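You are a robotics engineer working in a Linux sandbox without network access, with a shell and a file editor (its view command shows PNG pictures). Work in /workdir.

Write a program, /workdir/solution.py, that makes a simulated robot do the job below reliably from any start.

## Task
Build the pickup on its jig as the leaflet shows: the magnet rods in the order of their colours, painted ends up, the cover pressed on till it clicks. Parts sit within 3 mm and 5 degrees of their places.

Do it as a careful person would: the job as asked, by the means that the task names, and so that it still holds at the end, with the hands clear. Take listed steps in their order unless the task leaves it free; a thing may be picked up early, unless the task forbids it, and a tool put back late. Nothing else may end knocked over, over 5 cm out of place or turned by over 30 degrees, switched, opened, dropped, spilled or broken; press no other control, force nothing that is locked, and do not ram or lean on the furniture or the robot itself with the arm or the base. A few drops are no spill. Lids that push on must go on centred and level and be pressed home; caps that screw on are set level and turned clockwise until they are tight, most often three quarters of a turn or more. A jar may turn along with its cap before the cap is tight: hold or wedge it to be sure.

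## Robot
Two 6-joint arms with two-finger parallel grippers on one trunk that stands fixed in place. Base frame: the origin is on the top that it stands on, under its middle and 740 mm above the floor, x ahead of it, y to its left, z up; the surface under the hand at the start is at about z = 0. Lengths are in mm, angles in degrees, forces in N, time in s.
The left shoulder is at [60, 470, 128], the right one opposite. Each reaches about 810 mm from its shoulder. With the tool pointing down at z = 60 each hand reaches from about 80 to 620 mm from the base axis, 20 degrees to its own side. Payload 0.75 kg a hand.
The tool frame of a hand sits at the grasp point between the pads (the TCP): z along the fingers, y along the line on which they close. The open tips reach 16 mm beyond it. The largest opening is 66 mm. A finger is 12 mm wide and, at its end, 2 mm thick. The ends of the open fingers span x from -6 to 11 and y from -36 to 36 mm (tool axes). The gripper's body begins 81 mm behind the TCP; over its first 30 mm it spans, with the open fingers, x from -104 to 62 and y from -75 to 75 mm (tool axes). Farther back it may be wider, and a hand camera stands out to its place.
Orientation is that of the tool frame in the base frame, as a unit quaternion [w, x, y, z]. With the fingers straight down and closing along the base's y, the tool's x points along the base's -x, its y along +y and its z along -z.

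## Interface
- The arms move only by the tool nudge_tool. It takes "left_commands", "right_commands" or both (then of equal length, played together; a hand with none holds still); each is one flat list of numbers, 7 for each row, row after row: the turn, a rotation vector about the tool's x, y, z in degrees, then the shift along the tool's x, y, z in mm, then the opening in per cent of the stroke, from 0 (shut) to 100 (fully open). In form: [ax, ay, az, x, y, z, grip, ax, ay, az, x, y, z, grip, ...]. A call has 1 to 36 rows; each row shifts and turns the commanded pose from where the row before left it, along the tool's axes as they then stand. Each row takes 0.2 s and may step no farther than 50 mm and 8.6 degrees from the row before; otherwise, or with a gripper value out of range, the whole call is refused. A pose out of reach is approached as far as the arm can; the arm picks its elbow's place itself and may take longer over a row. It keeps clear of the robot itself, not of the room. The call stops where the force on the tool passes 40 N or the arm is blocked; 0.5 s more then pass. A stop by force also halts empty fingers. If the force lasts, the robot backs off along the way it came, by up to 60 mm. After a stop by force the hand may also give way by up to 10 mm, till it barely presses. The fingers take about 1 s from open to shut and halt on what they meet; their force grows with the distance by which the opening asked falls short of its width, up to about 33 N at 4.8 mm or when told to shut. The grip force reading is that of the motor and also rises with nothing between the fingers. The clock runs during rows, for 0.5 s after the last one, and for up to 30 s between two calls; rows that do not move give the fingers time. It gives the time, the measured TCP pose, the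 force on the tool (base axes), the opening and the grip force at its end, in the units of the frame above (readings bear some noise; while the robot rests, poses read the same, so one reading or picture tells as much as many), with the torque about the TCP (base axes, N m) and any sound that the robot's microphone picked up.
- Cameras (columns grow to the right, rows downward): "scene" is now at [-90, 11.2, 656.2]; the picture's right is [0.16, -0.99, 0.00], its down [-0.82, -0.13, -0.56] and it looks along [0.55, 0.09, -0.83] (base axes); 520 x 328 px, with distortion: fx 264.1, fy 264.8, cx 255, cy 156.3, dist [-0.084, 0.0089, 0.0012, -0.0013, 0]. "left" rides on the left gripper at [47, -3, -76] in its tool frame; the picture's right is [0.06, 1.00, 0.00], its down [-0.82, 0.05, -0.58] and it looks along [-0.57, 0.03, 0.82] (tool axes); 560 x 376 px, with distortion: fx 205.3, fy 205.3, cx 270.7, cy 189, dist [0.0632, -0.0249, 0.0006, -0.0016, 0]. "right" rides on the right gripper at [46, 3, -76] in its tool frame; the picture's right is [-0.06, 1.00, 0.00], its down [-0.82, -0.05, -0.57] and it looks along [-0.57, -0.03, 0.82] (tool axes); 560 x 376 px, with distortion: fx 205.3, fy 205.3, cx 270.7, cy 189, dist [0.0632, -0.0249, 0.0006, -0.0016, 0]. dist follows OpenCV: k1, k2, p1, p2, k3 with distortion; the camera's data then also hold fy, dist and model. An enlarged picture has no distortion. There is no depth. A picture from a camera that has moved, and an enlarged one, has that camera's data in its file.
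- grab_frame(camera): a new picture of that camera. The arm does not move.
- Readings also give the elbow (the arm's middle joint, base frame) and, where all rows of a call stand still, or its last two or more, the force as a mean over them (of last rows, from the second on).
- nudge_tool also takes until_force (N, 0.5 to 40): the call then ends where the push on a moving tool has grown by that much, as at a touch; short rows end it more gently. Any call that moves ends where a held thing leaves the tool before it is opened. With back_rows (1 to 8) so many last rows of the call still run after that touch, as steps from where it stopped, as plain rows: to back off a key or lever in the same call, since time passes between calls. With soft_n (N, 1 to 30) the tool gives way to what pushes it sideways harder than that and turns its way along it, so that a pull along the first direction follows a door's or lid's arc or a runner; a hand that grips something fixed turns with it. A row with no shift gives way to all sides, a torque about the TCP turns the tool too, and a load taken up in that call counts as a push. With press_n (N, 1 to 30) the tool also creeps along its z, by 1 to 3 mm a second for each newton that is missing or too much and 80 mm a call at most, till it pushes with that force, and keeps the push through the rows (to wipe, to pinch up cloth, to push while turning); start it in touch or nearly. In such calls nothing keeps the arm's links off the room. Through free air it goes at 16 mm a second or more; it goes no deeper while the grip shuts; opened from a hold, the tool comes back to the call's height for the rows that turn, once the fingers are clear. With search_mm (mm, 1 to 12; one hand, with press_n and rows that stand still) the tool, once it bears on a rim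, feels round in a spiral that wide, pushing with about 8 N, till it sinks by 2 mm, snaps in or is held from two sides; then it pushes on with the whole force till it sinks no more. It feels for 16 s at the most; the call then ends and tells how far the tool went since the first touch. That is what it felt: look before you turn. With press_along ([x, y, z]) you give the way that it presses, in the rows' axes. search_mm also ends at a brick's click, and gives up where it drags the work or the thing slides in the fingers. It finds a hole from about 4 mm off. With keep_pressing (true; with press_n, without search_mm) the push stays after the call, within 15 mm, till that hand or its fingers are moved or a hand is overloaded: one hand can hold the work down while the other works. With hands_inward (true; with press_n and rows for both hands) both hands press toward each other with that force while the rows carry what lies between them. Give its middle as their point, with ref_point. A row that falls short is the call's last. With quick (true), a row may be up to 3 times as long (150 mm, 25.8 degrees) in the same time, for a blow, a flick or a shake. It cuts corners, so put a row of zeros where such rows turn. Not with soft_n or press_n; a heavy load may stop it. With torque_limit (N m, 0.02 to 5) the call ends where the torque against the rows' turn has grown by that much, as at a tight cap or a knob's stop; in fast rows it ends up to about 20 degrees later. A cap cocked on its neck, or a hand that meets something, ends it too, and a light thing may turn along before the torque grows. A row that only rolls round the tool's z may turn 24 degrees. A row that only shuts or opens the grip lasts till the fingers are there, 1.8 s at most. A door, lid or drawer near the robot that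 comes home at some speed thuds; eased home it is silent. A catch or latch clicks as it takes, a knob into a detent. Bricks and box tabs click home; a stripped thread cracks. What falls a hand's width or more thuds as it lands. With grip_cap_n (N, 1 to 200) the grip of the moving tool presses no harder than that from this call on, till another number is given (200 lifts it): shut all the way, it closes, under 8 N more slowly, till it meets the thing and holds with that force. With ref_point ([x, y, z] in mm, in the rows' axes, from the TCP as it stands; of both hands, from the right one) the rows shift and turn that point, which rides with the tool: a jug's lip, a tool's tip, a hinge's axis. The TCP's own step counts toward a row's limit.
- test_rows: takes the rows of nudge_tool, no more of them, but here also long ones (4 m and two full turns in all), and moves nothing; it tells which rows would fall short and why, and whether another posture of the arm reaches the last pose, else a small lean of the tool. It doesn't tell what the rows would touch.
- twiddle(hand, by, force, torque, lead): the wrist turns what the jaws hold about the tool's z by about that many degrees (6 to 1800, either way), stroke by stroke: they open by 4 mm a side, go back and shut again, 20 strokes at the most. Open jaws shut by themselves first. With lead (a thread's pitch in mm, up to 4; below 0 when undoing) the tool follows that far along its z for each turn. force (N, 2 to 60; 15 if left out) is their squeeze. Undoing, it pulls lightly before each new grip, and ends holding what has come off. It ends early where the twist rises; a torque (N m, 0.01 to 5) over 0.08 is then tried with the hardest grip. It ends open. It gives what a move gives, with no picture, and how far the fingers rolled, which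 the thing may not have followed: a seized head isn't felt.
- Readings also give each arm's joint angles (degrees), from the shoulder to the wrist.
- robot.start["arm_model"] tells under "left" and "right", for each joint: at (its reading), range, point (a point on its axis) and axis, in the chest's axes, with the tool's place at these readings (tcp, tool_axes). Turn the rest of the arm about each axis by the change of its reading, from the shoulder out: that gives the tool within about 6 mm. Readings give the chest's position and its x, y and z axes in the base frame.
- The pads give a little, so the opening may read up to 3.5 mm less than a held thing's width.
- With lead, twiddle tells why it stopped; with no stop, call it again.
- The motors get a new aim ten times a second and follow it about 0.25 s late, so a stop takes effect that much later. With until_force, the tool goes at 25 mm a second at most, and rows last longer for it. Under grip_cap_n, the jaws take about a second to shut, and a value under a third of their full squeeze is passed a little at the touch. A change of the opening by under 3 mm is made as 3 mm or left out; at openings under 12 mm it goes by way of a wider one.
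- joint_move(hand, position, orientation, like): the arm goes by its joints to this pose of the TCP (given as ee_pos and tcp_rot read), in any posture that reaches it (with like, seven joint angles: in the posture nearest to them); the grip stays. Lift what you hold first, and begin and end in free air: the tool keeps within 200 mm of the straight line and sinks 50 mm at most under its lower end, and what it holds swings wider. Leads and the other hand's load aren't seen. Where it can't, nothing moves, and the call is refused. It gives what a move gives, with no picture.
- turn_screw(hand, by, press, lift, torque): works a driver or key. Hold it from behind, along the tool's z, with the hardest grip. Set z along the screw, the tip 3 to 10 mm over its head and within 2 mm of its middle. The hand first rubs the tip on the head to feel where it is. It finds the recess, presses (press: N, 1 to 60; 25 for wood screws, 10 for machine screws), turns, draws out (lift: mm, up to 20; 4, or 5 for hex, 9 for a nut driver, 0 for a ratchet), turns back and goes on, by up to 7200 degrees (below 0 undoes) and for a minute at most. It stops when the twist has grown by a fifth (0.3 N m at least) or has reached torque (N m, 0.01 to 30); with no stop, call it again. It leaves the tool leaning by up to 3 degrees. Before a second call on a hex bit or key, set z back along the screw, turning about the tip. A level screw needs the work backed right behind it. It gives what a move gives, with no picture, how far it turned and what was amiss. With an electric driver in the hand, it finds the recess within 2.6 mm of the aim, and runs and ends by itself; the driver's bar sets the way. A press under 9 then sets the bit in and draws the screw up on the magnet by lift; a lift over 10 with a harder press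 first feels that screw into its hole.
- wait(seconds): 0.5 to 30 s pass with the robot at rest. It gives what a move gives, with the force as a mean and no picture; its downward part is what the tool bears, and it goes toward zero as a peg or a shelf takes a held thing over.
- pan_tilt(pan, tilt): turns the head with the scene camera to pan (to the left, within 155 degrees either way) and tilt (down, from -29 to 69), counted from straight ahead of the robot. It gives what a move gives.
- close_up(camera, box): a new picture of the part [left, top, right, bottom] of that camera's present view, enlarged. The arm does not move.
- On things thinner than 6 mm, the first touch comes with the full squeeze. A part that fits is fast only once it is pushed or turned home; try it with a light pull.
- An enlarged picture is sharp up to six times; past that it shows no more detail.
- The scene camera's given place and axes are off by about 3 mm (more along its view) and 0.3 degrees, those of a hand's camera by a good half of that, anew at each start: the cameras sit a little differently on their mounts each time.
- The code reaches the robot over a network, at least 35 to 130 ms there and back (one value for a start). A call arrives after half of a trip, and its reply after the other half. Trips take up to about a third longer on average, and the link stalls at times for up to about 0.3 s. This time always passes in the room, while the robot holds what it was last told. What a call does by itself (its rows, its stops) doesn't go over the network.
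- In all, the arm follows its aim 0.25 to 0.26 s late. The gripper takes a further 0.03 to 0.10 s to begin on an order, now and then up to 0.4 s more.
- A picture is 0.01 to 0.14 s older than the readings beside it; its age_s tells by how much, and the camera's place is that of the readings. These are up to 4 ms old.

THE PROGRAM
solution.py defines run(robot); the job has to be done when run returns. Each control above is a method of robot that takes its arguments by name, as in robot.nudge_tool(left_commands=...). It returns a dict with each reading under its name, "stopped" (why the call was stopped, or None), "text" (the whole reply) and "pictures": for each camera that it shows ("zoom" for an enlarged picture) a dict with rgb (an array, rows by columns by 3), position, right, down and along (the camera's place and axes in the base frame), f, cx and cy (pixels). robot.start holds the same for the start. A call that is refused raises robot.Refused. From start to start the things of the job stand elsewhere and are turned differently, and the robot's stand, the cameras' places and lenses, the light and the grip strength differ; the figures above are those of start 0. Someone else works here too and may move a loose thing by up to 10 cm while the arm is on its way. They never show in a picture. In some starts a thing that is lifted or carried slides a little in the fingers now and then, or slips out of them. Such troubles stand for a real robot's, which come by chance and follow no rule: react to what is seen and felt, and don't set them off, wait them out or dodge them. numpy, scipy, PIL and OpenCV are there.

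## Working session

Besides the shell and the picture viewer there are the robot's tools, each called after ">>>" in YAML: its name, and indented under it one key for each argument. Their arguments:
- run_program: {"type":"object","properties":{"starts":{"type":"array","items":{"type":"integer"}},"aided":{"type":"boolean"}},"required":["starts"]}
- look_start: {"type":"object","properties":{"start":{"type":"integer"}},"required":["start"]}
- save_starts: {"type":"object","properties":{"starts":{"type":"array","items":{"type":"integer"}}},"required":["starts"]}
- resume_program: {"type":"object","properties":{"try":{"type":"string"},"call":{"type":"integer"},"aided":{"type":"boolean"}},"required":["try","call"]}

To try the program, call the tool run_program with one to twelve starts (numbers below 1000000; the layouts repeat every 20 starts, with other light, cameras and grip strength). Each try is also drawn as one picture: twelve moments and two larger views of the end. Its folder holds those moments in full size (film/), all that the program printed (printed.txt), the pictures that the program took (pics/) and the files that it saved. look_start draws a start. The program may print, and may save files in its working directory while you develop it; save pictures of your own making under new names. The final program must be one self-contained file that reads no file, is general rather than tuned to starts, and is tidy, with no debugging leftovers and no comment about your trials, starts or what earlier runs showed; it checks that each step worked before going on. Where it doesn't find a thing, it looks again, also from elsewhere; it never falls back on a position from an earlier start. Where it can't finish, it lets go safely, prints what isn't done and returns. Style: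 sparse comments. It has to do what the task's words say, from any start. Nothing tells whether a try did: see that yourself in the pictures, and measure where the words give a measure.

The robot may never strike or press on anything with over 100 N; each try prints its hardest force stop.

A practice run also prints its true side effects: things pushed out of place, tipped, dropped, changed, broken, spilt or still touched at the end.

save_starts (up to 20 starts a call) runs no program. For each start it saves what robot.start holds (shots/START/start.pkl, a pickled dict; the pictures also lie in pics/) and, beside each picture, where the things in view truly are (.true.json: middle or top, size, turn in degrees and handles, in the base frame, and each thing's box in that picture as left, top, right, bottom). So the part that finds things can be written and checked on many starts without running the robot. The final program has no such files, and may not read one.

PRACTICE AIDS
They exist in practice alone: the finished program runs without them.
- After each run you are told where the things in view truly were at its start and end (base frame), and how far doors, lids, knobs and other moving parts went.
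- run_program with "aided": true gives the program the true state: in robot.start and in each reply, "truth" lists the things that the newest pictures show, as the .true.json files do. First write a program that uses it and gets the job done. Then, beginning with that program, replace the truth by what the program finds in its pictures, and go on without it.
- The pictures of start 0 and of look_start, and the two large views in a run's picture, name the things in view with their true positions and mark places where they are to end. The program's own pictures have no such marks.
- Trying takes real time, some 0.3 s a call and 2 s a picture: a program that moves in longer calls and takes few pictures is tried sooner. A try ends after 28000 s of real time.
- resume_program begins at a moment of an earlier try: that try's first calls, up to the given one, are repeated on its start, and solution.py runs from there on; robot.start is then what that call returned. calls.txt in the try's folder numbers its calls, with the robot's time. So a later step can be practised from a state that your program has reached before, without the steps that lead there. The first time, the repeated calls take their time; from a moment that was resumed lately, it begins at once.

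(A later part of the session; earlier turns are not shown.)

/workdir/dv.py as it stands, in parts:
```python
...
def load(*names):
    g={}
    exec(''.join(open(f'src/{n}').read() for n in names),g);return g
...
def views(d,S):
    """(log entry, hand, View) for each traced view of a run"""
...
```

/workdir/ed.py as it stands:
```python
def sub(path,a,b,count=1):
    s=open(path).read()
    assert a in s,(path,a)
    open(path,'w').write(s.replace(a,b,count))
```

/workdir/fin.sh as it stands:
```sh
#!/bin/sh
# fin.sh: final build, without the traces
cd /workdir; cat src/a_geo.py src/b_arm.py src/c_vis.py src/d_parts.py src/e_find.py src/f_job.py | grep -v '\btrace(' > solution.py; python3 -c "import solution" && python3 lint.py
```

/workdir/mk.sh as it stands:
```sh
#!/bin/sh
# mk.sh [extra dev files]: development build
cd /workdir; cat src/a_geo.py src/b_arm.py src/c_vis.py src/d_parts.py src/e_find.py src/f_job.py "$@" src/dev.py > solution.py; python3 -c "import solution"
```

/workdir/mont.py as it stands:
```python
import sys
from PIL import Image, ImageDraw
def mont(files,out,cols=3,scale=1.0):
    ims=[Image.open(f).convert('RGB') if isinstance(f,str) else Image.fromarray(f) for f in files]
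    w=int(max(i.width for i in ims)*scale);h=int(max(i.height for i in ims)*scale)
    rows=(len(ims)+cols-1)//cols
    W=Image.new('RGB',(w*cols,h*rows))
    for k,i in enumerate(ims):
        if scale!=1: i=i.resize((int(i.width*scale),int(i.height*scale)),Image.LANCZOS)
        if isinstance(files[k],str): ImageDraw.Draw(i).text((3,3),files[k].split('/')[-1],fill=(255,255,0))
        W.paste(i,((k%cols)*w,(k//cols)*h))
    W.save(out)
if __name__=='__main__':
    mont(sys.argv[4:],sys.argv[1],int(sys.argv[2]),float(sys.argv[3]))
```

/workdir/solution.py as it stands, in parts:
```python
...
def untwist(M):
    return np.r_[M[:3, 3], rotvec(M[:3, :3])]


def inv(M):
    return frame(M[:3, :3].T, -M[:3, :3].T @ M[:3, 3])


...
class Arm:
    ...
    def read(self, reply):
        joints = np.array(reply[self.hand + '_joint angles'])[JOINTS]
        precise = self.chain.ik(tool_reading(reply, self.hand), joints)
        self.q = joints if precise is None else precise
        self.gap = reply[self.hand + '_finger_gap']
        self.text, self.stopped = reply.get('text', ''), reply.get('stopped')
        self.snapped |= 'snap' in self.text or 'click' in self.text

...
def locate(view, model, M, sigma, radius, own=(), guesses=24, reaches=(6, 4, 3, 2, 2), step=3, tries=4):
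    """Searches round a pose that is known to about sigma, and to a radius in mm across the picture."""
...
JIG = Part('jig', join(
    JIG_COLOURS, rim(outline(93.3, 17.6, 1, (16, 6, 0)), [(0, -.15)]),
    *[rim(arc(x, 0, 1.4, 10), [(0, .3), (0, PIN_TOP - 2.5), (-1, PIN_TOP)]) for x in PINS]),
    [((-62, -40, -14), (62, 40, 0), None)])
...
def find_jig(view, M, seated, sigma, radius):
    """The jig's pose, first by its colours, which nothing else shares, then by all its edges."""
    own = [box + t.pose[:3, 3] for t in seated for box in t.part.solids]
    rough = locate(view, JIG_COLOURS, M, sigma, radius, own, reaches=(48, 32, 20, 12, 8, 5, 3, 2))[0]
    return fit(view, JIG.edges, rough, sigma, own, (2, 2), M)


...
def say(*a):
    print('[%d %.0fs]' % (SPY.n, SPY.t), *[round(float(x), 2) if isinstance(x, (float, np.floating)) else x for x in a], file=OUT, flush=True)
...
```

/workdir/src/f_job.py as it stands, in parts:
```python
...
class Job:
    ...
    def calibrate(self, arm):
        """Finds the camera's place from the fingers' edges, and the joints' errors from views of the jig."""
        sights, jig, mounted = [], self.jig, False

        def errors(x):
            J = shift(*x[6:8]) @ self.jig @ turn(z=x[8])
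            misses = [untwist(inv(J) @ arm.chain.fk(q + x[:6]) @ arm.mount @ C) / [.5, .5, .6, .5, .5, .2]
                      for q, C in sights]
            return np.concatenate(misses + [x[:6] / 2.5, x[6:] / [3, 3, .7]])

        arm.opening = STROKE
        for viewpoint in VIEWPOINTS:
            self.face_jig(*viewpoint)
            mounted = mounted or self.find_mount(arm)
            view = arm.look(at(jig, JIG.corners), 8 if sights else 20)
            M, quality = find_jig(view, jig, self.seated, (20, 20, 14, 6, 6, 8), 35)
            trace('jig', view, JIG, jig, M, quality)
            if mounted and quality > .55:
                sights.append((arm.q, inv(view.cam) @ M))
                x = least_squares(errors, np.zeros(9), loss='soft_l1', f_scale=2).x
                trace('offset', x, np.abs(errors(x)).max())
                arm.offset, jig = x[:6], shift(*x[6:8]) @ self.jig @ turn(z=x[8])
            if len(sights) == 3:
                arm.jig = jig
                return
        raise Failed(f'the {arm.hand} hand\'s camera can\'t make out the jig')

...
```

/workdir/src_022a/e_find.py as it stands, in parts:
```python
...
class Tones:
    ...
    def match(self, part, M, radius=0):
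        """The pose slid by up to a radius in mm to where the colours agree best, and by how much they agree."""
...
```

View /tmp/m6.png

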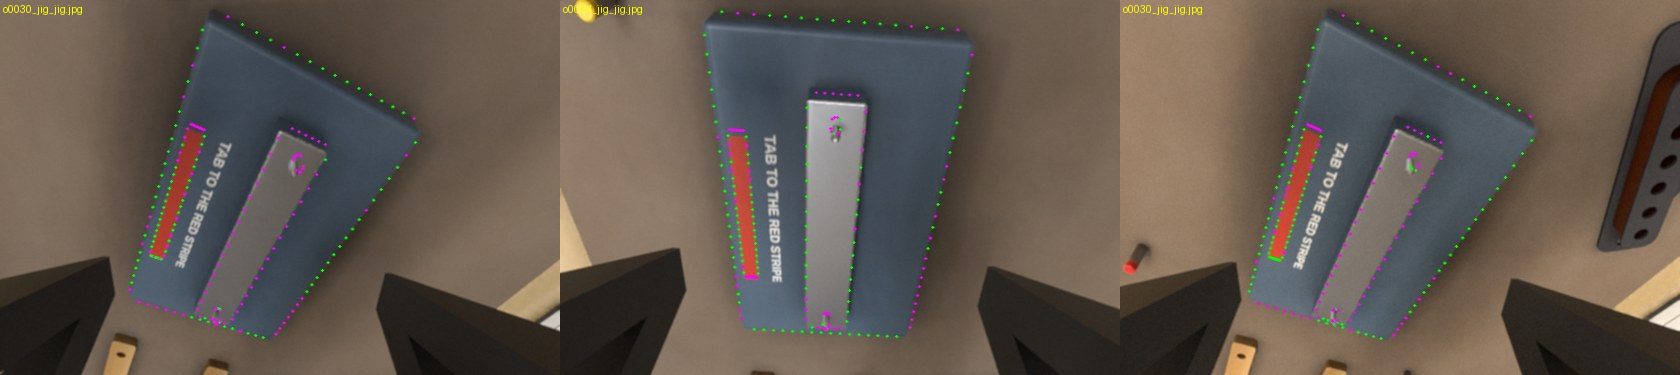

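```bash
cd /workdir && cat > jt4.py <<'E'
from dv import *
import solution as S, time, multiprocessing as mp
S.trace=lambda *a:None
def one(d):
    out=[]
    for e,h,v in views(d,S):
        if e['name']!='jig_jig': continue
        M=e['prior'];sig=(20,20,14,6,6,8)
        F,q=S.find_jig(v,M,[],sig,35)
        G,p=S.locate(v,S.JIG.edges,F,(4,4,3,2,2,1),4)
        out.append((d,e['n'],q,p,S.untwist(S.inv(F)@G)))
    return out
if __name__=='__main__':
    cv2.setNumThreads(1)
    R=sum(mp.Pool(2).map(one,sorted(glob.glob('runs/02[56]_*')+glob.glob('runs/033_*'))),[])
    print(len(R),'mean q',np.mean([r[2] for r in R]),np.mean([r[3] for r in R]))
    for r in R:
        if np.abs(r[4][:3]).max()>.8 or r[2]<.66: print(r[0],r[1],round(r[2],2),round(r[3],2),r[4])
E
python3 jt4.py
```

```text
218 mean q 0.7811496572992825 0.8031284127255346
runs/026_start5046 30 0.51 0.76 [ 2.36 -0.19 -1.57  1.02  0.95  0.09]
runs/033_start384 30 0.48 0.8 [ 2.64 -0.22 -1.93  1.5   0.71  0.14]
runs/033_start384 34 0.59 0.86 [ 2.14  0.02 -0.63 -0.38  1.21 -0.18]
```

```bash
cd /workdir && python3 - <<'E'
from ed import sub
sub('src/f_job.py',"""            M, quality = find_jig(view, jig, self.seated, (20, 20, 14, 6, 6, 8), 35)
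""","""            rough, _ = find_jig(view, jig, self.seated, (20, 20, 14, 6, 6, 8), 35)
            M, quality = locate(view, JIG.edges, rough, (4, 4, 3, 2, 2, 1), 4)
""")
E
cp -r src src_034; ./fin.sh && wc -l solution.py && md5sum solution.py && diff good_031_final.py solution.py; grep -n "#" solution.py | cut -c1-150
```

```text
1395 solution.py
3503d029557fe1ef027db519de68d123  solution.py
1020c1020,1021
<             M, quality = find_jig(view, jig, self.seated, (20, 20, 14, 6, 6, 8), 35)
---
>             rough, _ = find_jig(view, jig, self.seated, (20, 20, 14, 6, 6, 8), 35)
>             M, quality = locate(view, JIG.edges, rough, (4, 4, 3, 2, 2, 1), 4)
1033,1034c1034
<         M, quality = locate(view, finger_model(arm.gap), view.tool, (6, 6, 8, .1, .1, .1), 10,
<                             reaches=(8, 6, 4, 3, 2, 2))
---
>         M, quality = locate(view, finger_model(arm.gap), view.tool, (6, 6, 8, 1, 1, 1), 10, reaches=(8, 6, 4, 3, 2, 2))
16:# ---------------------------------------------------------------- geometry (mm, degrees)
80:# ---------------------------------------------------------------- arms
82:JOINTS = [0, 1, 3, 4, 5, 6]                       # the third reading is no joint
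84:TIP = np.array([3.8, 0, 15.8])                    # middle of the fingertips in the tool frame
86:LEAD = np.array([[-.3, -.3, -1.2, 0, -.2, -.3],    # aim less position of a joint that runs backward
87:                 [.3, -.3, -.05, .1, .1, .35]])    # and forward
88:STILL = np.array([.04, .04, .08, .02, .02, .1])   # smaller steps are not worth taking
90:CARRY = 85.                                       # height of the fingertips on their way
91:ELBOW_ROOM = 495.                                 # how far the elbows may stand out sideways
160:        self.opening = STROKE                     # goes out with the next move
161:        self.jig = None                           # the jig as this arm's camera places it
228:        lead[0, 1] -= norm(points[[2, 4], :2] - self.base) @ [.002, .0027]   # friction grows with the load
258:            if norm((goal[:3, 3] - origin)[:2]) > 60:     # a swing round the shoulder keeps the elbow in
354:# ---------------------------------------------------------------- edge models
356:ANY, LIGHTER, WARMER = np.array([[0, 0, 0, 0], [.58, .58, .58, 0], [0, 0, 0, 1]])   # looks of an edge's outer side
418:# ---------------------------------------------------------------- pictures
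557:# ---------------------------------------------------------------- the parts
558:# Own axes: x along the length, the tab and the red stripe at -y, z up from the underside.
559:# The jig's z counts from the top of its bar; a rod's from its unpainted end.
561:BOARD, BAR = 9., 35.                              # heights over the table
564:WOOD = np.array([145., 122., 96.])                # mean colour of the table and the board in neutral light
567:Hold = collections.namedtuple('Hold', 'pose width')   # where the fingertips go, with z towards the hand
579:        self.turns, self.ways = range(0, 360, symmetry), range(0, symmetry, 180)   # yaws that look alike, and unlike
580:        self.sigma = np.array([6, 6, 4, 1.5, 1.5, 5])   # how well its pose is known from one look
583:                      for roll, x, depth, width in spare for yaw in (0, 180)]   # for when it has fallen over
661:# ---------------------------------------------------------------- finding things
907:# ---------------------------------------------------------------- the job
909:VIEWPOINTS = (8, 72, 0), (16, 62, 20), (4, 62, -20), (12, 66, 0), (10, 80, 10), (6, 66, -10)   # tilt, height, yaw
921:        self.arm = None                           # the arm at work
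923:        self.seated = []                          # things on the jig, posed in its axes
924:        self.held = None                          # the thing in the hand, posed in the tool's axes
925:        self.span, self.origin = 0., None         # its width between the fingers, and where it can be put back
928:    # ---- planning
999:    # ---- seeing with a hand's camera
1157:    # ---- handling
1177:        upright = lean(way.hold.pose) < 1         # a fallen thing shows too few edges from here
1189:            arm.relax()                           # a finger may be resting on something
1350:                raise                             # otherwise it has slipped out, maybe into its seat
1379:        self.check(COVER, self.on_jig(COVER).pose)    # no second try: a cover that has clicked would lift the bobbin
```

>>> run_program:
  starts: [611,632,653,674,695,716,737,758,779,807,824,845]

```text
start 611: the program ran to its end; ended at 407 s after 279 calls; force stops 0; side effects: none; picture: runs/034_start611/film.png
truly, at the start (base frame, mm): copper base plate middle [180.0, 110.0, 19.0], turned -90.0 degrees; wound bobbin middle [350.0, -58.0, 17.0], turned -107.0 degrees; medium magnet rod middle [165.0, -21.0, 19.0], turned -118.0 degrees; long magnet rod middle [190.0, -276.0, 20.0], turned -90.0 degrees; long magnet rod middle [250.0, -180.0, 20.0], turned -90.0 degrees; short magnet rod middle [167.0, -59.0, 18.0], turned -23.0 degrees; medium magnet rod middle [275.0, -245.0, 19.0], turned -56.0 degrees; white pickup cover middle [326.0, -157.0, 16.0], turned -147.0 degrees; pickup jig middle [225.0, -60.0, 26.0], turned -90.0 degrees; brown parts board middle [245.0, -60.0, 9.0], turned -90.0 degrees; pickup leaflet middle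 [507.0, -21.0, 133.0], turned -88.0 degrees
truly, at the end (base frame, mm): copper base plate middle [225.0, -59.0, 36.0], turned -90.0 degrees; wound bobbin middle [220.0, -59.0, 45.0], turned -90.0 degrees; short magnet rod middle [225.0, -75.0, 46.0], turned 132.0 degrees; medium magnet rod middle [225.0, -85.0, 47.0], turned -76.0 degrees; long magnet rod middle [225.0, -54.0, 48.0], turned 14.0 degrees; long magnet rod middle [225.0, -64.0, 48.0], turned -118.0 degrees; short magnet rod middle [226.0, -33.0, 46.0], turned 44.0 degrees; medium magnet rod middle [225.0, -44.0, 47.0], turned -77.0 degrees; white pickup cover middle [225.0, -59.0, 47.0], turned -90.0 degrees; pickup jig middle [225.0, -59.0, 26.0], turned -90.0 degrees; brown parts board middle [245.0, -60.0, 9.0], turned -90.0 degrees; pickup leaflet middle [507.0, -21.0, 133.0], turned -88.0 degrees

start 632: the program ran to its end; ended at 417 s after 283 calls; force stops 0; side effects: none; picture: runs/034_start632/film.png
truly, at the start (base frame, mm): copper base plate middle [130.0, 160.0, 19.0], turned -90.0 degrees; wound bobbin middle [301.0, 49.0, 17.0], turned -152.0 degrees; short magnet rod middle [250.0, -232.0, 18.0], turned -71.0 degrees; white pickup cover middle [295.0, 131.0, 16.0], turned 127.0 degrees; pickup leaflet middle [464.0, -2.0, 133.0], turned -89.0 degrees; brown parts board middle [195.0, -10.0, 9.0], turned -90.0 degrees; pickup jig middle [175.0, -10.0, 26.0], turned -90.0 degrees
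truly, at the end (base frame, mm): copper base plate middle [176.0, -11.0, 36.0], turned -90.0 degrees; wound bobbin middle [170.0, -11.0, 45.0], turned -90.0 degrees; short magnet rod middle [176.0, 15.0, 46.0], turned -106.0 degrees; medium magnet rod middle [175.0, -37.0, 47.0], turned 73.0 degrees; long magnet rod middle [175.0, -6.0, 48.0], turned 3.0 degrees; long magnet rod middle [175.0, -16.0, 48.0], turned -122.0 degrees; short magnet rod middle [176.0, -27.0, 46.0], turned 106.0 degrees; medium magnet rod middle [176.0, 4.0, 47.0], turned 166.0 degrees; white pickup cover middle [176.0, -11.0, 47.0], turned 90.0 degrees; pickup leaflet middle [464.0, -2.0, 133.0], turned -89.0 degrees; pickup jig middle [175.0, -11.0, 26.0], turned -90.0 degrees; brown parts board middle [195.0, -10.0, 9.0], turned -90.0 degrees

start 653: the program ran to its end; ended at 427 s after 284 calls; force stops 0; side effects: none; picture: runs/034_start653/film.png
truly, at the start (base frame, mm): copper base plate middle [130.0, 160.0, 19.0], turned -90.0 degrees; wound bobbin middle [195.0, 160.0, 17.0], turned -90.0 degrees; short magnet rod middle [295.0, -44.0, 18.0], turned -101.0 degrees; white pickup cover middle [289.0, 111.0, 16.0], turned -60.0 degrees; pickup leaflet middle [451.0, -131.0, 133.0], turned -91.0 degrees; brown parts board middle [195.0, -10.0, 9.0], turned -90.0 degrees; pickup jig middle [175.0, -10.0, 26.0], turned -90.0 degrees
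truly, at the end (base frame, mm): copper base plate middle [175.0, -11.0, 36.0], turned -90.0 degrees; wound bobbin middle [170.0, -11.0, 45.0], turned -90.0 degrees; short magnet rod middle [175.0, -27.0, 46.0], turned -135.0 degrees; medium magnet rod middle [175.0, -37.0, 47.0], turned -170.0 degrees; long magnet rod middle [175.0, -6.0, 48.0], turned 12.0 degrees; long magnet rod middle [175.0, -16.0, 48.0], turned -15.0 degrees; short magnet rod middle [175.0, 15.0, 46.0], turned 135.0 degrees; medium magnet rod middle [175.0, 5.0, 47.0], turned 160.0 degrees; white pickup cover middle [176.0, -11.0, 47.0], turned -90.0 degrees; pickup leaflet middle [451.0, -131.0, 133.0], turned -91.0 degrees; pickup jig middle [175.0, -11.0, 26.0], turned -90.0 degrees; brown parts board middle [195.0, -10.0, 9.0], turned -90.0 degrees

start 674: the program ran to its end; ended at 430 s after 297 calls; force stops 0; side effects: none; picture: runs/034_start674/film.png
truly, at the start (base frame, mm): copper base plate middle [130.0, 210.0, 19.0], turned -90.0 degrees; wound bobbin middle [270.0, 179.0, 17.0], turned -50.0 degrees; short magnet rod middle [227.0, -44.0, 18.0], turned -29.0 degrees; medium magnet rod middle [283.0, -193.0, 19.0], turned -109.0 degrees; long magnet rod middle [200.0, -80.0, 20.0], turned -90.0 degrees; short magnet rod middle [335.0, -245.0, 9.0], turned 108.0 degrees; white pickup cover middle [281.0, -12.0, 16.0], turned -14.0 degrees; pickup leaflet middle [463.0, 70.0, 133.0], turned -89.0 degrees; pickup jig middle [175.0, 40.0, 26.0], turned -90.0 degrees; brown parts board middle [195.0, 40.0, 9.0], turned -90.0 degrees
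truly, at the end (base frame, mm): copper base plate middle [175.0, 41.0, 36.0], turned -90.0 degrees; wound bobbin middle [170.0, 41.0, 45.0], turned -90.0 degrees; short magnet rod middle [175.0, 25.0, 46.0], turned 14.0 degrees; medium magnet rod middle [175.0, 15.0, 47.0], turned -14.0 degrees; long magnet rod middle [175.0, 46.0, 48.0], turned -4.0 degrees; long magnet rod middle [175.0, 36.0, 48.0], turned -34.0 degrees; short magnet rod middle [175.0, 67.0, 46.0], turned -142.0 degrees; medium magnet rod middle [175.0, 56.0, 47.0], turned -106.0 degrees; white pickup cover middle [175.0, 41.0, 47.0], turned -90.0 degrees; pickup leaflet middle [463.0, 70.0, 133.0], turned -89.0 degrees; pickup jig middle [175.0, 41.0, 26.0], turned -90.0 degrees; brown parts board middle [195.0, 40.0, 9.0], turned -90.0 degrees

start 695: the program ran to its end; ended at 432 s after 289 calls; force stops 0; side effects: none; picture: runs/034_start695/film.png
truly, at the start (base frame, mm): copper base plate middle [230.0, 160.0, 19.0], turned -90.0 degrees; wound bobbin middle [407.0, 0.0, 17.0], turned -144.0 degrees; medium magnet rod middle [377.0, -250.0, 19.0], turned 34.0 degrees; long magnet rod middle [240.0, -226.0, 20.0], turned -90.0 degrees; long magnet rod middle [300.0, -130.0, 20.0], turned -90.0 degrees; short magnet rod middle [157.0, -171.0, 9.0], turned 146.0 degrees; medium magnet rod middle [232.0, -266.0, 19.0], turned 152.0 degrees; white pickup cover middle [385.0, 84.0, 16.0], turned -19.0 degrees; pickup jig middle [275.0, -10.0, 26.0], turned -90.0 degrees; brown parts board middle [295.0, -10.0, 9.0], turned -90.0 degrees; pickup leaflet middle [560.0, -10.0, 133.0], turned -90.0 degrees
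truly, at the end (base frame, mm): copper base plate middle [275.0, -11.0, 36.0], turned -90.0 degrees; wound bobbin middle [270.0, -11.0, 45.0], turned -90.0 degrees; short magnet rod middle [275.0, -27.0, 46.0], turned 53.0 degrees; medium magnet rod middle [275.0, -37.0, 47.0], turned 39.0 degrees; long magnet rod middle [275.0, -6.0, 48.0], turned 15.0 degrees; long magnet rod middle [276.0, -16.0, 48.0], turned -13.0 degrees; short magnet rod middle [276.0, 15.0, 46.0], turned -145.0 degrees; medium magnet rod middle [276.0, 5.0, 47.0], turned 134.0 degrees; white pickup cover middle [275.0, -11.0, 47.0], turned -90.0 degrees; pickup jig middle [275.0, -11.0, 26.0], turned -90.0 degrees; brown parts board middle [295.0, -10.0, 9.0], turned -90.0 degrees; pickup leaflet middle [560.0, -10.0, 133.0], turned -90.0 degrees

start 716: the program ran to its end; ended at 426 s after 292 calls; force stops 0; side effects: none; picture: runs/034_start716/film.png
truly, at the start (base frame, mm): copper base plate middle [180.0, 160.0, 19.0], turned -90.0 degrees; wound bobbin middle [320.0, 0.0, 17.0], turned 94.0 degrees; short magnet rod middle [322.0, -77.0, 18.0], turned 125.0 degrees; long magnet rod middle [190.0, -226.0, 20.0], turned -90.0 degrees; long magnet rod middle [250.0, -130.0, 20.0], turned -90.0 degrees; short magnet rod middle [205.0, -120.0, 18.0], turned 11.0 degrees; white pickup cover middle [341.0, 213.0, 16.0], turned -125.0 degrees; pickup leaflet middle [497.0, -39.0, 133.0], turned -92.0 degrees; pickup jig middle [225.0, -10.0, 26.0], turned -90.0 degrees; brown parts board middle [245.0, -10.0, 9.0], turned -90.0 degrees
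truly, at the end (base frame, mm): copper base plate middle [226.0, -11.0, 36.0], turned -90.0 degrees; wound bobbin middle [221.0, -11.0, 45.0], turned -90.0 degrees; short magnet rod middle [226.0, -27.0, 46.0], turned 124.0 degrees; medium magnet rod middle [225.0, -37.0, 47.0], turned 53.0 degrees; long magnet rod middle [226.0, -6.0, 48.0], turned -139.0 degrees; long magnet rod middle [226.0, -16.0, 48.0], turned -16.0 degrees; short magnet rod middle [225.0, 15.0, 46.0], turned -11.0 degrees; medium magnet rod middle [225.0, 5.0, 47.0], turned -4.0 degrees; white pickup cover middle [226.0, -11.0, 47.0], turned 90.0 degrees; pickup leaflet middle [497.0, -39.0, 133.0], turned -92.0 degrees; pickup jig middle [225.0, -11.0, 26.0], turned -90.0 degrees; brown parts board middle [245.0, -10.0, 9.0], turned -90.0 degrees

start 737: the program ran to its end; ended at 426 s after 293 calls; force stops 0; side effects: none; picture: runs/034_start737/film.png
truly, at the start (base frame, mm): copper base plate middle [230.0, 210.0, 19.0], turned -90.0 degrees; wound bobbin middle [399.0, -75.0, 17.0], turned -21.0 degrees; short magnet rod middle [410.0, 59.0, 18.0], turned -140.0 degrees; medium magnet rod middle [190.0, -23.0, 19.0], turned 68.0 degrees; long magnet rod middle [240.0, -176.0, 20.0], turned -90.0 degrees; long magnet rod middle [300.0, -80.0, 20.0], turned -90.0 degrees; short magnet rod middle [211.0, -120.0, 18.0], turned -122.0 degrees; white pickup cover middle [388.0, 152.0, 16.0], turned 32.0 degrees; pickup jig middle [275.0, 40.0, 26.0], turned -90.0 degrees; brown parts board middle [295.0, 40.0, 9.0], turned -90.0 degrees; pickup leaflet middle [560.0, 40.0, 133.0], turned -90.0 degrees
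truly, at the end (base frame, mm): copper base plate middle [276.0, 39.0, 36.0], turned 90.0 degrees; wound bobbin middle [270.0, 39.0, 45.0], turned -90.0 degrees; short magnet rod middle [276.0, 23.0, 46.0], turned 166.0 degrees; medium magnet rod middle [276.0, 13.0, 47.0], turned 111.0 degrees; long magnet rod middle [276.0, 44.0, 48.0], turned -122.0 degrees; long magnet rod middle [276.0, 34.0, 48.0], turned -73.0 degrees; short magnet rod middle [276.0, 65.0, 46.0], turned -145.0 degrees; medium magnet rod middle [276.0, 54.0, 47.0], turned 113.0 degrees; white pickup cover middle [276.0, 39.0, 47.0], turned 90.0 degrees; pickup jig middle [275.0, 39.0, 26.0], turned -90.0 degrees; brown parts board middle [295.0, 40.0, 9.0], turned -90.0 degrees; pickup leaflet middle [560.0, 40.0, 133.0], turned -90.0 degrees

start 758: the program ran to its end; ended at 422 s after 290 calls; force stops 0; side effects: none; picture: runs/034_start758/film.png
truly, at the start (base frame, mm): copper base plate middle [130.0, 210.0, 19.0], turned -90.0 degrees; wound bobbin middle [275.0, 17.0, 17.0], turned 0.0 degrees; white pickup cover middle [322.0, 256.0, 16.0], turned 73.0 degrees; pickup leaflet middle [460.0, 40.0, 133.0], turned -90.0 degrees; brown parts board middle [195.0, 40.0, 9.0], turned -90.0 degrees; pickup jig middle [175.0, 40.0, 26.0], turned -90.0 degrees
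truly, at the end (base frame, mm): copper base plate middle [175.0, 39.0, 36.0], turned -90.0 degrees; wound bobbin middle [170.0, 39.0, 45.0], turned -90.0 degrees; short magnet rod middle [175.0, 65.0, 46.0], turned -105.0 degrees; medium magnet rod middle [175.0, 13.0, 47.0], turned -34.0 degrees; long magnet rod middle [175.0, 45.0, 48.0], turned -5.0 degrees; long magnet rod middle [175.0, 34.0, 48.0], turned -32.0 degrees; short magnet rod middle [175.0, 24.0, 46.0], turned 45.0 degrees; medium magnet rod middle [175.0, 55.0, 47.0], turned -110.0 degrees; white pickup cover middle [175.0, 39.0, 47.0], turned -90.0 degrees; pickup leaflet middle [460.0, 40.0, 133.0], turned -90.0 degrees; pickup jig middle [175.0, 39.0, 26.0], turned -90.0 degrees; brown parts board middle [195.0, 40.0, 9.0], turned -90.0 degrees

start 779: the program ran to its end; ended at 441 s after 307 calls; force stops 1, the hardest at 49 N; side effects: none; picture: runs/034_start779/film.png
truly, at the start (base frame, mm): copper base plate middle [130.0, 160.0, 19.0], turned -90.0 degrees; wound bobbin middle [261.0, 46.0, 17.0], turned -89.0 degrees; short magnet rod middle [241.0, -127.0, 18.0], turned 51.0 degrees; medium magnet rod middle [155.0, 96.0, 19.0], turned 36.0 degrees; long magnet rod middle [140.0, -226.0, 20.0], turned -90.0 degrees; white pickup cover middle [256.0, -63.0, 16.0], turned 66.0 degrees; pickup leaflet middle [454.0, 27.0, 133.0], turned -88.0 degrees; brown parts board middle [195.0, -10.0, 9.0], turned -90.0 degrees; pickup jig middle [175.0, -10.0, 26.0], turned -90.0 degrees
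truly, at the end (base frame, mm): copper base plate middle [175.0, -9.0, 36.0], turned -90.0 degrees; wound bobbin middle [170.0, -9.0, 45.0], turned -90.0 degrees; short magnet rod middle [175.0, -25.0, 46.0], turned 15.0 degrees; medium magnet rod middle [175.0, -35.0, 47.0], turned 67.0 degrees; long magnet rod middle [175.0, -4.0, 48.0], turned 13.0 degrees; long magnet rod middle [175.0, -15.0, 48.0], turned -120.0 degrees; short magnet rod middle [175.0, 17.0, 46.0], turned -45.0 degrees; medium magnet rod middle [175.0, 6.0, 47.0], turned -83.0 degrees; white pickup cover middle [175.0, -9.0, 47.0], turned 90.0 degrees; pickup leaflet middle [454.0, 27.0, 133.0], turned -88.0 degrees; brown parts board middle [195.0, -10.0, 9.0], turned -90.0 degrees; pickup jig middle [175.0, -10.0, 26.0], turned -90.0 degrees

start 807: the program ran to its end; ended at 421 s after 299 calls; force stops 0; side effects: none; picture: runs/034_start807/film.png
truly, at the start (base frame, mm): copper base plate middle [130.0, 210.0, 19.0], turned -90.0 degrees; wound bobbin middle [315.0, 6.0, 17.0], turned -61.0 degrees; short magnet rod middle [278.0, 177.0, 18.0], turned 151.0 degrees; white pickup cover middle [332.0, 258.0, 14.0], turned -106.0 degrees; pickup leaflet middle [460.0, 40.0, 133.0], turned -90.0 degrees
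truly, at the end (base frame, mm): copper base plate middle [175.0, 39.0, 36.0], turned -90.0 degrees; wound bobbin middle [170.0, 39.0, 45.0], turned -90.0 degrees; short magnet rod middle [175.0, 65.0, 46.0], turned 180.0 degrees; medium magnet rod middle [175.0, 13.0, 47.0], turned -115.0 degrees; long magnet rod middle [175.0, 44.0, 48.0], turned -147.0 degrees; long magnet rod middle [175.0, 34.0, 48.0], turned -27.0 degrees; short magnet rod middle [175.0, 23.0, 46.0], turned 30.0 degrees; medium magnet rod middle [175.0, 55.0, 47.0], turned -168.0 degrees; white pickup cover middle [176.0, 39.0, 47.0], turned 90.0 degrees; pickup leaflet middle [460.0, 40.0, 133.0], turned -90.0 degrees; pickup jig middle [175.0, 39.0, 26.0], turned -90.0 degrees; brown parts board middle [195.0, 40.0, 9.0], turned -90.0 degrees

start 824: the program ran to its end; ended at 412 s after 291 calls; force stops 0; side effects: none; picture: runs/034_start824/film.png
truly, at the start (base frame, mm): copper base plate middle [230.0, 210.0, 19.0], turned -90.0 degrees; wound bobbin middle [288.0, 255.0, 17.0], turned -81.0 degrees; short magnet rod middle [392.0, 139.0, 18.0], turned 47.0 degrees; long magnet rod middle [240.0, -176.0, 20.0], turned -90.0 degrees; long magnet rod middle [300.0, -80.0, 20.0], turned -90.0 degrees; white pickup cover middle [366.0, -83.0, 16.0], turned -173.0 degrees; pickup jig middle [275.0, 40.0, 26.0], turned -90.0 degrees; brown parts board middle [295.0, 40.0, 9.0], turned -90.0 degrees; pickup leaflet middle [558.0, 11.0, 133.0], turned -89.0 degrees
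truly, at the end (base frame, mm): copper base plate middle [275.0, 41.0, 36.0], turned 90.0 degrees; wound bobbin middle [270.0, 41.0, 45.0], turned -90.0 degrees; short magnet rod middle [275.0, 25.0, 46.0], turned 6.0 degrees; medium magnet rod middle [275.0, 56.0, 47.0], turned -1.0 degrees; long magnet rod middle [275.0, 46.0, 48.0], turned -124.0 degrees; long magnet rod middle [275.0, 36.0, 48.0], turned -31.0 degrees; short magnet rod middle [275.0, 67.0, 46.0], turned -71.0 degrees; medium magnet rod middle [275.0, 15.0, 47.0], turned -166.0 degrees; white pickup cover middle [275.0, 41.0, 47.0], turned 90.0 degrees; pickup jig middle [275.0, 41.0, 26.0], turned -90.0 degrees; brown parts board middle [295.0, 40.0, 9.0], turned -90.0 degrees; pickup leaflet middle [558.0, 11.0, 133.0], turned -89.0 degrees

start 845: the program ran to its end; ended at 436 s after 291 calls; force stops 0; side effects: none; picture: runs/034_start845/film.png
truly, at the start (base frame, mm): copper base plate middle [130.0, 210.0, 19.0], turned -90.0 degrees; wound bobbin middle [202.0, 204.0, 17.0], turned -130.0 degrees; short magnet rod middle [271.0, 82.0, 18.0], turned 147.0 degrees; medium magnet rod middle [283.0, -225.0, 19.0], turned -37.0 degrees; long magnet rod middle [200.0, -80.0, 20.0], turned -90.0 degrees; short magnet rod middle [255.0, -253.0, 9.0], turned 140.0 degrees; medium magnet rod middle [165.0, -158.0, 19.0], turned -143.0 degrees; white pickup cover middle [285.0, 255.0, 16.0], turned 132.0 degrees; pickup leaflet middle [450.0, 97.0, 133.0], turned -88.0 degrees; brown parts board middle [195.0, 40.0, 9.0], turned -90.0 degrees; pickup jig middle [175.0, 40.0, 26.0], turned -90.0 degrees
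truly, at the end (base frame, mm): copper base plate middle [175.0, 39.0, 36.0], turned -90.0 degrees; wound bobbin middle [170.0, 39.0, 45.0], turned -90.0 degrees; short magnet rod middle [175.0, 23.0, 46.0], turned 74.0 degrees; medium magnet rod middle [175.0, 13.0, 47.0], turned 92.0 degrees; long magnet rod middle [175.0, 44.0, 48.0], turned 0.0 degrees; long magnet rod middle [175.0, 34.0, 48.0], turned -35.0 degrees; short magnet rod middle [175.0, 65.0, 46.0], turned 105.0 degrees; medium magnet rod middle [175.0, 54.0, 47.0], turned 166.0 degrees; white pickup cover middle [175.0, 39.0, 47.0], turned 90.0 degrees; pickup leaflet middle [450.0, 97.0, 133.0], turned -88.0 degrees; pickup jig middle [175.0, 40.0, 26.0], turned -90.0 degrees; brown parts board middle [195.0, 40.0, 9.0], turned -90.0 degrees
```

```bash
cd /workdir && for d in runs/034_start*; do echo $d "[$(cat $d/printed.txt)]" surveys=$(grep -c pan_tilt $d/calls.txt) joint_moves: $(grep joint_move $d/calls.txt | awk '{print $1}' | tr '\n' ' '); done; awk 'NF>4' runs/034_start779/calls.txt; tail -32 runs/034_start779/calls.txt | tr '\n' ';'; F=""; for d in runs/034_start*; do f=$(ls $d/pics/*.png | sort -t/ -k4 -n | tail -1); cp $f /tmp/$(basename $d).png; F="$F /tmp/$(basename $d).png"; done; python3 mont.py /tmp/m2.png 4 0.6 $F; python3 mont.py /tmp/m7.png 4 0.7 $(ls runs/034_start779/pics/*.png | sort -t/ -k4 -n | tail -8)
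```

```text
runs/034_start611 [] surveys=1 joint_moves: 1 2 277
runs/034_start632 [] surveys=1 joint_moves: 1 2 280
runs/034_start653 [] surveys=1 joint_moves: 1 2 281
runs/034_start674 [] surveys=1 joint_moves: 1 2 294
runs/034_start695 [] surveys=1 joint_moves: 1 2 286
runs/034_start716 [] surveys=1 joint_moves: 1 2 289
runs/034_start737 [] surveys=1 joint_moves: 1 2 290
runs/034_start758 [] surveys=1 joint_moves: 1 2 288
runs/034_start779 [] surveys=1 joint_moves: 1 2 305
runs/034_start807 [] surveys=1 joint_moves: 1 2 296
runs/034_start824 [] surveys=1 joint_moves: 1 2 288
runs/034_start845 [] surveys=1 joint_moves: 1 2 288
276 398.2 s nudge_tool;277 398.4 s close_up;278 400.1 s nudge_tool;279 400.2 s close_up;280 401.1 s nudge_tool;281 401.9 s nudge_tool;282 405.5 s nudge_tool;283 405.6 s close_up;284 407.6 s nudge_tool;285 407.6 s close_up;286 409.2 s nudge_tool;287 410.0 s nudge_tool;288 410.8 s nudge_tool;289 414.6 s nudge_tool;290 414.7 s close_up;291 416.9 s nudge_tool;292 417.0 s close_up;293 418.6 s nudge_tool;294 420.0 s nudge_tool;295 421.4 s nudge_tool;296 422.8 s nudge_tool;297 426.5 s nudge_tool;298 426.6 s close_up;299 427.9 s nudge_tool;300 429.3 s nudge_tool;301 430.3 s nudge_tool;302 431.7 s nudge_tool;303 433.9 s nudge_tool;304 435.7 s nudge_tool;305 436.5 s joint_move;306 436.6 s close_up;307 440.6 s nudge_tool;
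```

View /tmp/m2.png

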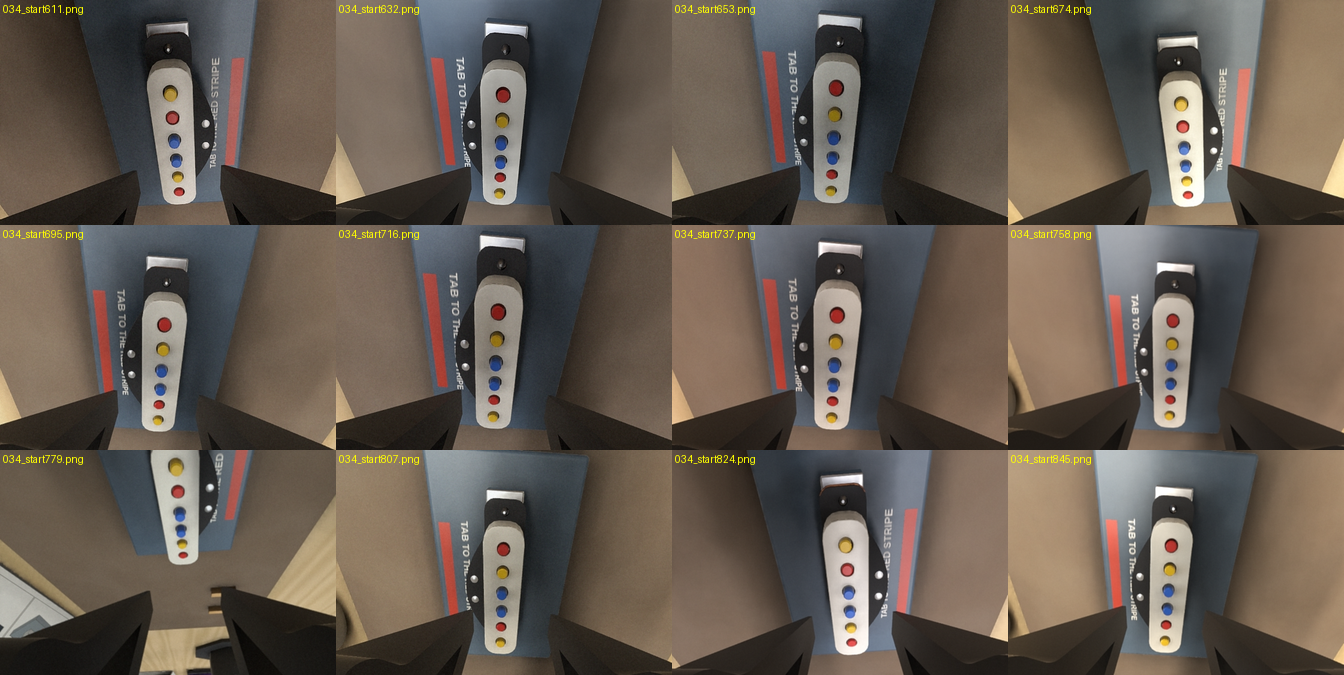

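View /tmp/m7.png

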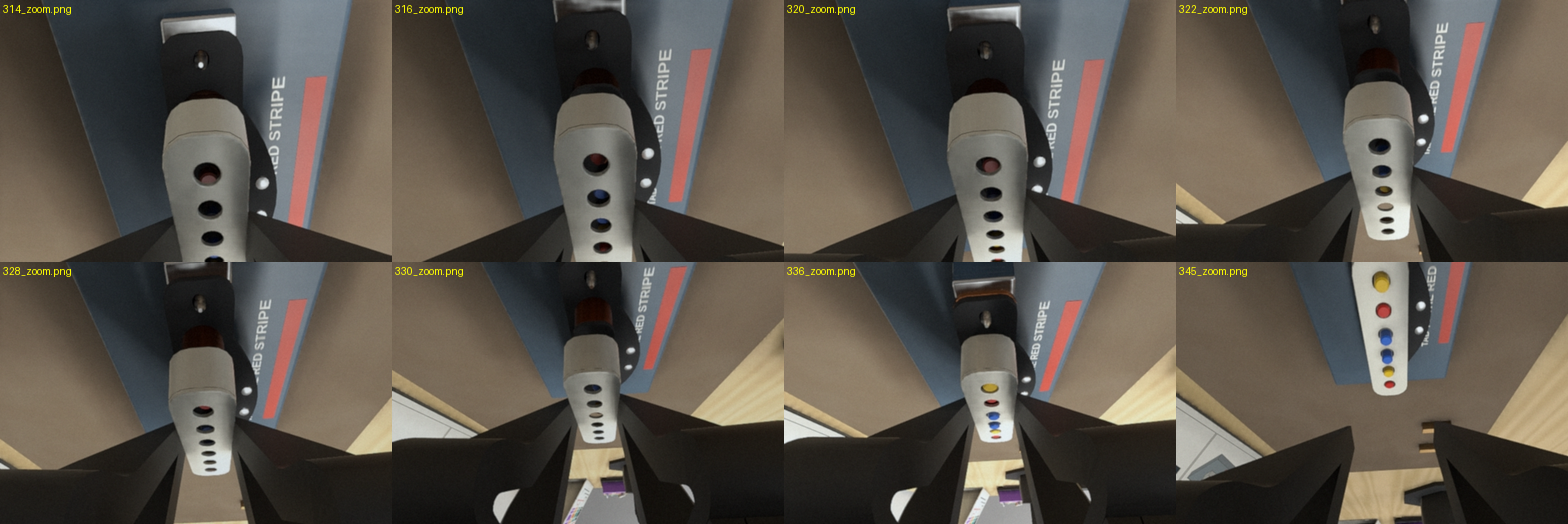

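```bash
cd /workdir && cp solution.py good_034_final.py && ./mk.sh
echo ok
```

```text
ok
```

>>> run_program:
  starts: [779]

```text
start 779: the program ran to its end; ended at 435 s after 296 calls; force stops 1, the hardest at 43 N; side effects: none; picture: runs/035_start779/film.png
truly, at the start (base frame, mm): copper base plate middle [130.0, 160.0, 19.0], turned -90.0 degrees; wound bobbin middle [261.0, 46.0, 17.0], turned -89.0 degrees; short magnet rod middle [241.0, -127.0, 18.0], turned 51.0 degrees; medium magnet rod middle [155.0, 96.0, 19.0], turned 36.0 degrees; long magnet rod middle [140.0, -226.0, 20.0], turned -90.0 degrees; white pickup cover middle [256.0, -63.0, 16.0], turned 66.0 degrees; pickup leaflet middle [454.0, 27.0, 133.0], turned -88.0 degrees; brown parts board middle [195.0, -10.0, 9.0], turned -90.0 degrees; pickup jig middle [175.0, -10.0, 26.0], turned -90.0 degrees
truly, at the end (base frame, mm): copper base plate middle [175.0, -9.0, 36.0], turned -90.0 degrees; wound bobbin middle [170.0, -9.0, 45.0], turned -90.0 degrees; short magnet rod middle [175.0, -25.0, 46.0], turned 7.0 degrees; medium magnet rod middle [175.0, -35.0, 47.0], turned 78.0 degrees; long magnet rod middle [175.0, -4.0, 48.0], turned 2.0 degrees; long magnet rod middle [175.0, -14.0, 48.0], turned -124.0 degrees; short magnet rod middle [175.0, 17.0, 46.0], turned -44.0 degrees; medium magnet rod middle [175.0, 7.0, 47.0], turned -106.0 degrees; white pickup cover middle [175.0, -9.0, 47.0], turned 90.0 degrees; pickup leaflet middle [454.0, 27.0, 133.0], turned -88.0 degrees; brown parts board middle [195.0, -10.0, 9.0], turned -90.0 degrees; pickup jig middle [175.0, -10.0, 26.0], turned -90.0 degrees
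```

```bash
cd /workdir && awk '/PLAN cover/{f=1} f' runs/035_start779/say.txt | cut -c1-200 | grep -v "stops so far: 1, the hardest at 43 N$"; grep -h "PECK cover" runs/0{17,18,25,26,33}_*/say.txt | awk -F'cover' '{print $2}' | tr -d '[]' | awk '{printf "%5.1f %5.1f %5.1f %5.1f %5.1f %5.1f\n",$1,$2,$3,$4,$5,$6}' | sort -k3 -n -r | head -14
```

```text
[260 382s] PLAN cover [259.31 -59.11   9.  ] 0.0 5.05 right [-0. 12.  0.]
[263 386s] see cover [ 3.59  0.05  0.04  0.37 -0.21 -0.09] 0.82
[265 389s] see cover [-0.08 -0.72  0.05 -0.18  0.03 -0.15] 0.72
[266 391s] trim [0.34 0.43] -0.23 -0.03
[267 391s] see cover [ 0.05  0.14  0.18  0.15 -0.03  0.13] 0.71
[267 391s] grasp miss [ 0.54  0.25  0.41 -0.02  0.33  0.19] 0.0
[268 393s] gap 18.1
[268 393s] depth -0.0
[271 397s] held cover [-0.27  0.02  0.47 -0.1  -0.4   0.22] 0.55
[274 401s] held cover [-0.16  0.01  0.07  0.48  1.22  0.02] 0.54
[274 401s] base jig [ 0.14 -0.39 -0.21  0.1  -0.16 -0.08] 0.69
[277 405s] held cover [-0.03 -0.07 -0.37 -0.4  -0.28 -0.16] 0.69
[277 405s] base jig [ 0.41  0.03  0.29 -0.07  0.04  0.09] 0.66
[277 405s] trim [-0.83  0.76] 3.32 -0.31
[278 406s] trim [0.4  0.06] 4.15 -0.18
[280 410s] held cover [ 1.58  0.04  0.77 -0.03 -8.43 -0.45] 0.61
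[280 410s] base jig [ 0.01 -0.14  0.09  0.09  0.01  0.05] 0.74
[280 410s] PECK cover [-1.7   0.27 -5.41 -0.78 -8.84 -0.67]
[282 412s] held cover [ 0.01 -0.02 -0.08  0.11 -0.1   0.07] 0.63
[282 412s] base jig [-0.21  0.36  0.02 -0.19 -0.06 -0.09] 0.8
[282 412s] trim [-0.31 -1.19] 3.85 0.03
[283 413s] trim [ 1.03 -0.53] 3.93 0.07
[284 414s] trim [ 0.34 -0.22] 4.02 0.75
[285 415s] trim [0.16 0.55] 4.15 0.28
[287 419s] held cover [-0.01  0.07 -0.1   0.38 -0.01  0.01] 0.71
[287 419s] base jig [ 0.26 -0.22  0.04 -0.1   0.01  0.09] 0.8
[287 419s] PECK cover [  0.14   0.19 -10.67   0.47  -1.28  -0.17]
[289 423s]    !! nudge_tool stopped in row 8 (right hand): the force on the tool passed its limit at 43 N (the readings are from after the stop); the commanded pose is now the measured one heard: snap
[289 423s] PRESS True
[295 430s] check jig [-0.69  0.61 -0.14  0.12  0.14 -0.04] 0.8
[295 430s] check cover [-0.12 -0.19  1.06  0.48 -0.13 -0.18] 0.68
[295 430s] CHECK cover 1.3 0.68 0.81
 -2.2  -1.4   0.2  -0.1   0.2   0.5
 -2.3   0.9   0.1  -0.9   0.2  -0.2
 -1.4  -1.9   0.1  -0.6   0.3  -0.0
 -3.0  -1.8  -0.0  -0.0   0.1   0.5
 -1.4  -1.0  -0.2  -0.0  -0.1   0.4
 -2.0   0.0  -2.9   0.0  -4.7   0.5
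 -1.3   0.1  -3.2   0.2  -4.9  -0.0
 -1.4  -0.4  -3.3  -0.0   4.2   0.2
 -0.8  -0.5  -3.3  -0.6  -5.8  -0.2
 -1.4  -0.5  -3.4  -0.2  -4.9   0.2
 -1.8  -0.1  -3.5   0.2  -5.5   0.2
 -3.5  -0.7  -3.7  -0.7   6.1   0.3
 -2.5  -0.5  -4.2  -0.6   4.2   0.2
 -1.2  -0.5  -4.3  -0.5  -7.2  -0.1
```

```bash
cd /workdir && cat > cv.py <<'E'
import glob,re,sys,pickle,numpy as np
import solution as S
np.set_printoptions(precision=2,suppress=True,linewidth=200)
rows=[]
for pat in sys.argv[1:]:
  for d in sorted(glob.glob(f'runs/{pat}_start*')):
    Ls=open(d+'/say.txt').read().split('\n')
    L=pickle.load(open(d+'/log.pkl','rb'));C={e['n']:e for e in L if e['kind']=='call'}
    V={(e['n'],e['name']):e for e in L if e['kind']=='view'}
    k=0;hand=None
    for i,l in enumerate(Ls):
        if 'PLAN cover' in l: hand='left' if 'left' in l else 'right'
        m=re.match(r'\[(\d+) \d+s\] PECK cover \[(.*)\]',l)
        if m:
            n=int(m[1]);e=np.array(m[2].split(),float)
            J=V[n,'base_jig']['poses'][0];H=V[n,'held_cover']['poses'][0];x=H[:3,0]
            tr=[t for t in Ls[max(i-8,0):i] if '] trim' in t][-1];miss=np.array(tr.split('[')[2].split(']')[0].split(),float)
            prev=max(a for a,b in V if b=='held_cover' and a<n);H0=V[prev,'held_cover']['poses'][0];J0=V[prev,'base_jig']['poses'][0]
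            T0=V[prev,'held_cover']['tool'];T1=V[n,'held_cover']['tool']
            # the cover's place had it not pivoted, in the jig as seen before
            P=S.inv(J0)@T1@S.inv(T0)@H0;sg=np.sign(P[0,0])
            drift=(S.inv(J0)@J)[:3,3]*[sg,sg,1]
            ok=e[2]<-8.5 and abs(e[4])<3.5
            rows.append([ok,k,hand=='left',*e[[0,1,2,4]],-miss@x[:2],P[0,3]*sg,drift[0],J[0,3],(S.inv(J0)@H0)[2,3]-17]);k+=1
R=np.array(rows,float)
print('ok k left | x y z pitch | trim-x  fk-x  jigdrift | jigX height')
for r in R[R[:,0]==0]: print(r)
G=R[R[:,0]==1];print(len(G),'good mean',G.mean(0),'\nsd',G.std(0));print(len(R)-len(G),'bad mean',R[R[:,0]==0].mean(0))
E
python3 cv.py 017 018 025 026 033 035
```

```text
Traceback (most recent call last):
  File "/workdir/cv.py", line 16, in <module>
    J=V[n,'base_jig']['poses'][0];H=V[n,'held_cover']['poses'][0];x=H[:3,0]
      ~^^^^^^^^^^^^^^
KeyError: (310, 'base_jig')
```

```bash
cd /workdir && sed -i "s/            J=V\[n,'base_jig'\]/            if (n,'base_jig') not in V or (n,'held_cover') not in V: continue\n            J=V[n,'base_jig']/; s/if b=='held_cover' and a<n)/if b=='held_cover' and a<n and (a,'base_jig') in V)/" cv.py && python3 cv.py 017 018 025 026 033 035
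```

```text
ok k left | x y z pitch | trim-x  fk-x  jigdrift | jigX height
[  0.     0.     0.    -2.26   0.93   0.06   0.21   0.41  -1.86   0.38 279.02   4.8 ]
[  0.     0.     1.    -1.42   0.04  -5.15  -8.17   0.93  -2.45   0.4  181.72   5.07]
[  0.     1.     1.    -2.36   0.21  -5.25  -7.35  -0.18  -2.97   0.46 182.36   2.53]
[  0.     0.     0.    -1.05  -0.17  -4.35  -7.34   0.07  -2.24   0.23 224.08   4.22]
[  0.     1.     0.     0.76  -0.74  -9.73  -3.65   2.23   0.92   0.14 224.41   3.68]
[  0.     0.     1.    -3.    -1.82  -0.03   0.13   0.27  -2.84   0.09 178.34   4.12]
[  0.     0.     1.    -1.78  -0.13  -3.51  -5.55   0.01  -2.72   0.07 179.93   3.05]
[  0.     1.     1.     0.82   0.26  -9.58  -3.69   0.01   1.13   0.28 180.08   2.65]
[  0.     0.     0.    -1.26   0.12  -3.24  -4.94   0.15  -2.05   0.13 172.32   5.21]
[  0.     1.     0.    -0.79  -0.52  -3.34  -5.82  -0.21  -1.67   0.06 172.45   3.47]
[  0.     0.     0.    -1.16  -0.47  -4.35  -7.15  -0.37  -2.44  -0.09 177.08   3.79]
[  0.     1.     0.     0.88  -0.11  -9.23  -3.87   0.7    0.91   0.03 176.89   3.75]
[  0.     0.     1.    -1.43  -1.95   0.14   0.28   0.27  -1.54  -0.27 172.57   3.33]
[  0.     0.     0.    -2.     0.01  -2.9   -4.7    0.16  -2.59   0.38 174.46   4.1 ]
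[  0.     1.     0.     0.81  -0.04  -9.25  -4.11  -0.09   0.85   0.05 174.57   2.15]
[  0.     0.     1.    -2.25  -1.43   0.19   0.17   0.24  -2.15   0.09 272.11   4.24]
[  0.     0.     1.    -1.39  -0.98  -0.2   -0.14   0.81  -1.5   -0.19 274.95   3.67]
[  0.     0.     0.    -1.7    0.27  -5.41  -8.84   0.07  -3.26   0.01 177.06   3.19]
45 good mean [  1.     0.22   0.78   0.36   0.3  -10.64  -1.27   0.07   0.47   0.08 232.73   3.5 ] 
sd [ 0.    0.51  0.42  0.37  0.45  0.34  0.52  0.67  0.44  0.26 46.37  0.91]
18 bad mean [  0.     0.33   0.44  -1.14  -0.36  -4.17  -4.14   0.3   -1.58   0.13 198.58   3.72]
```

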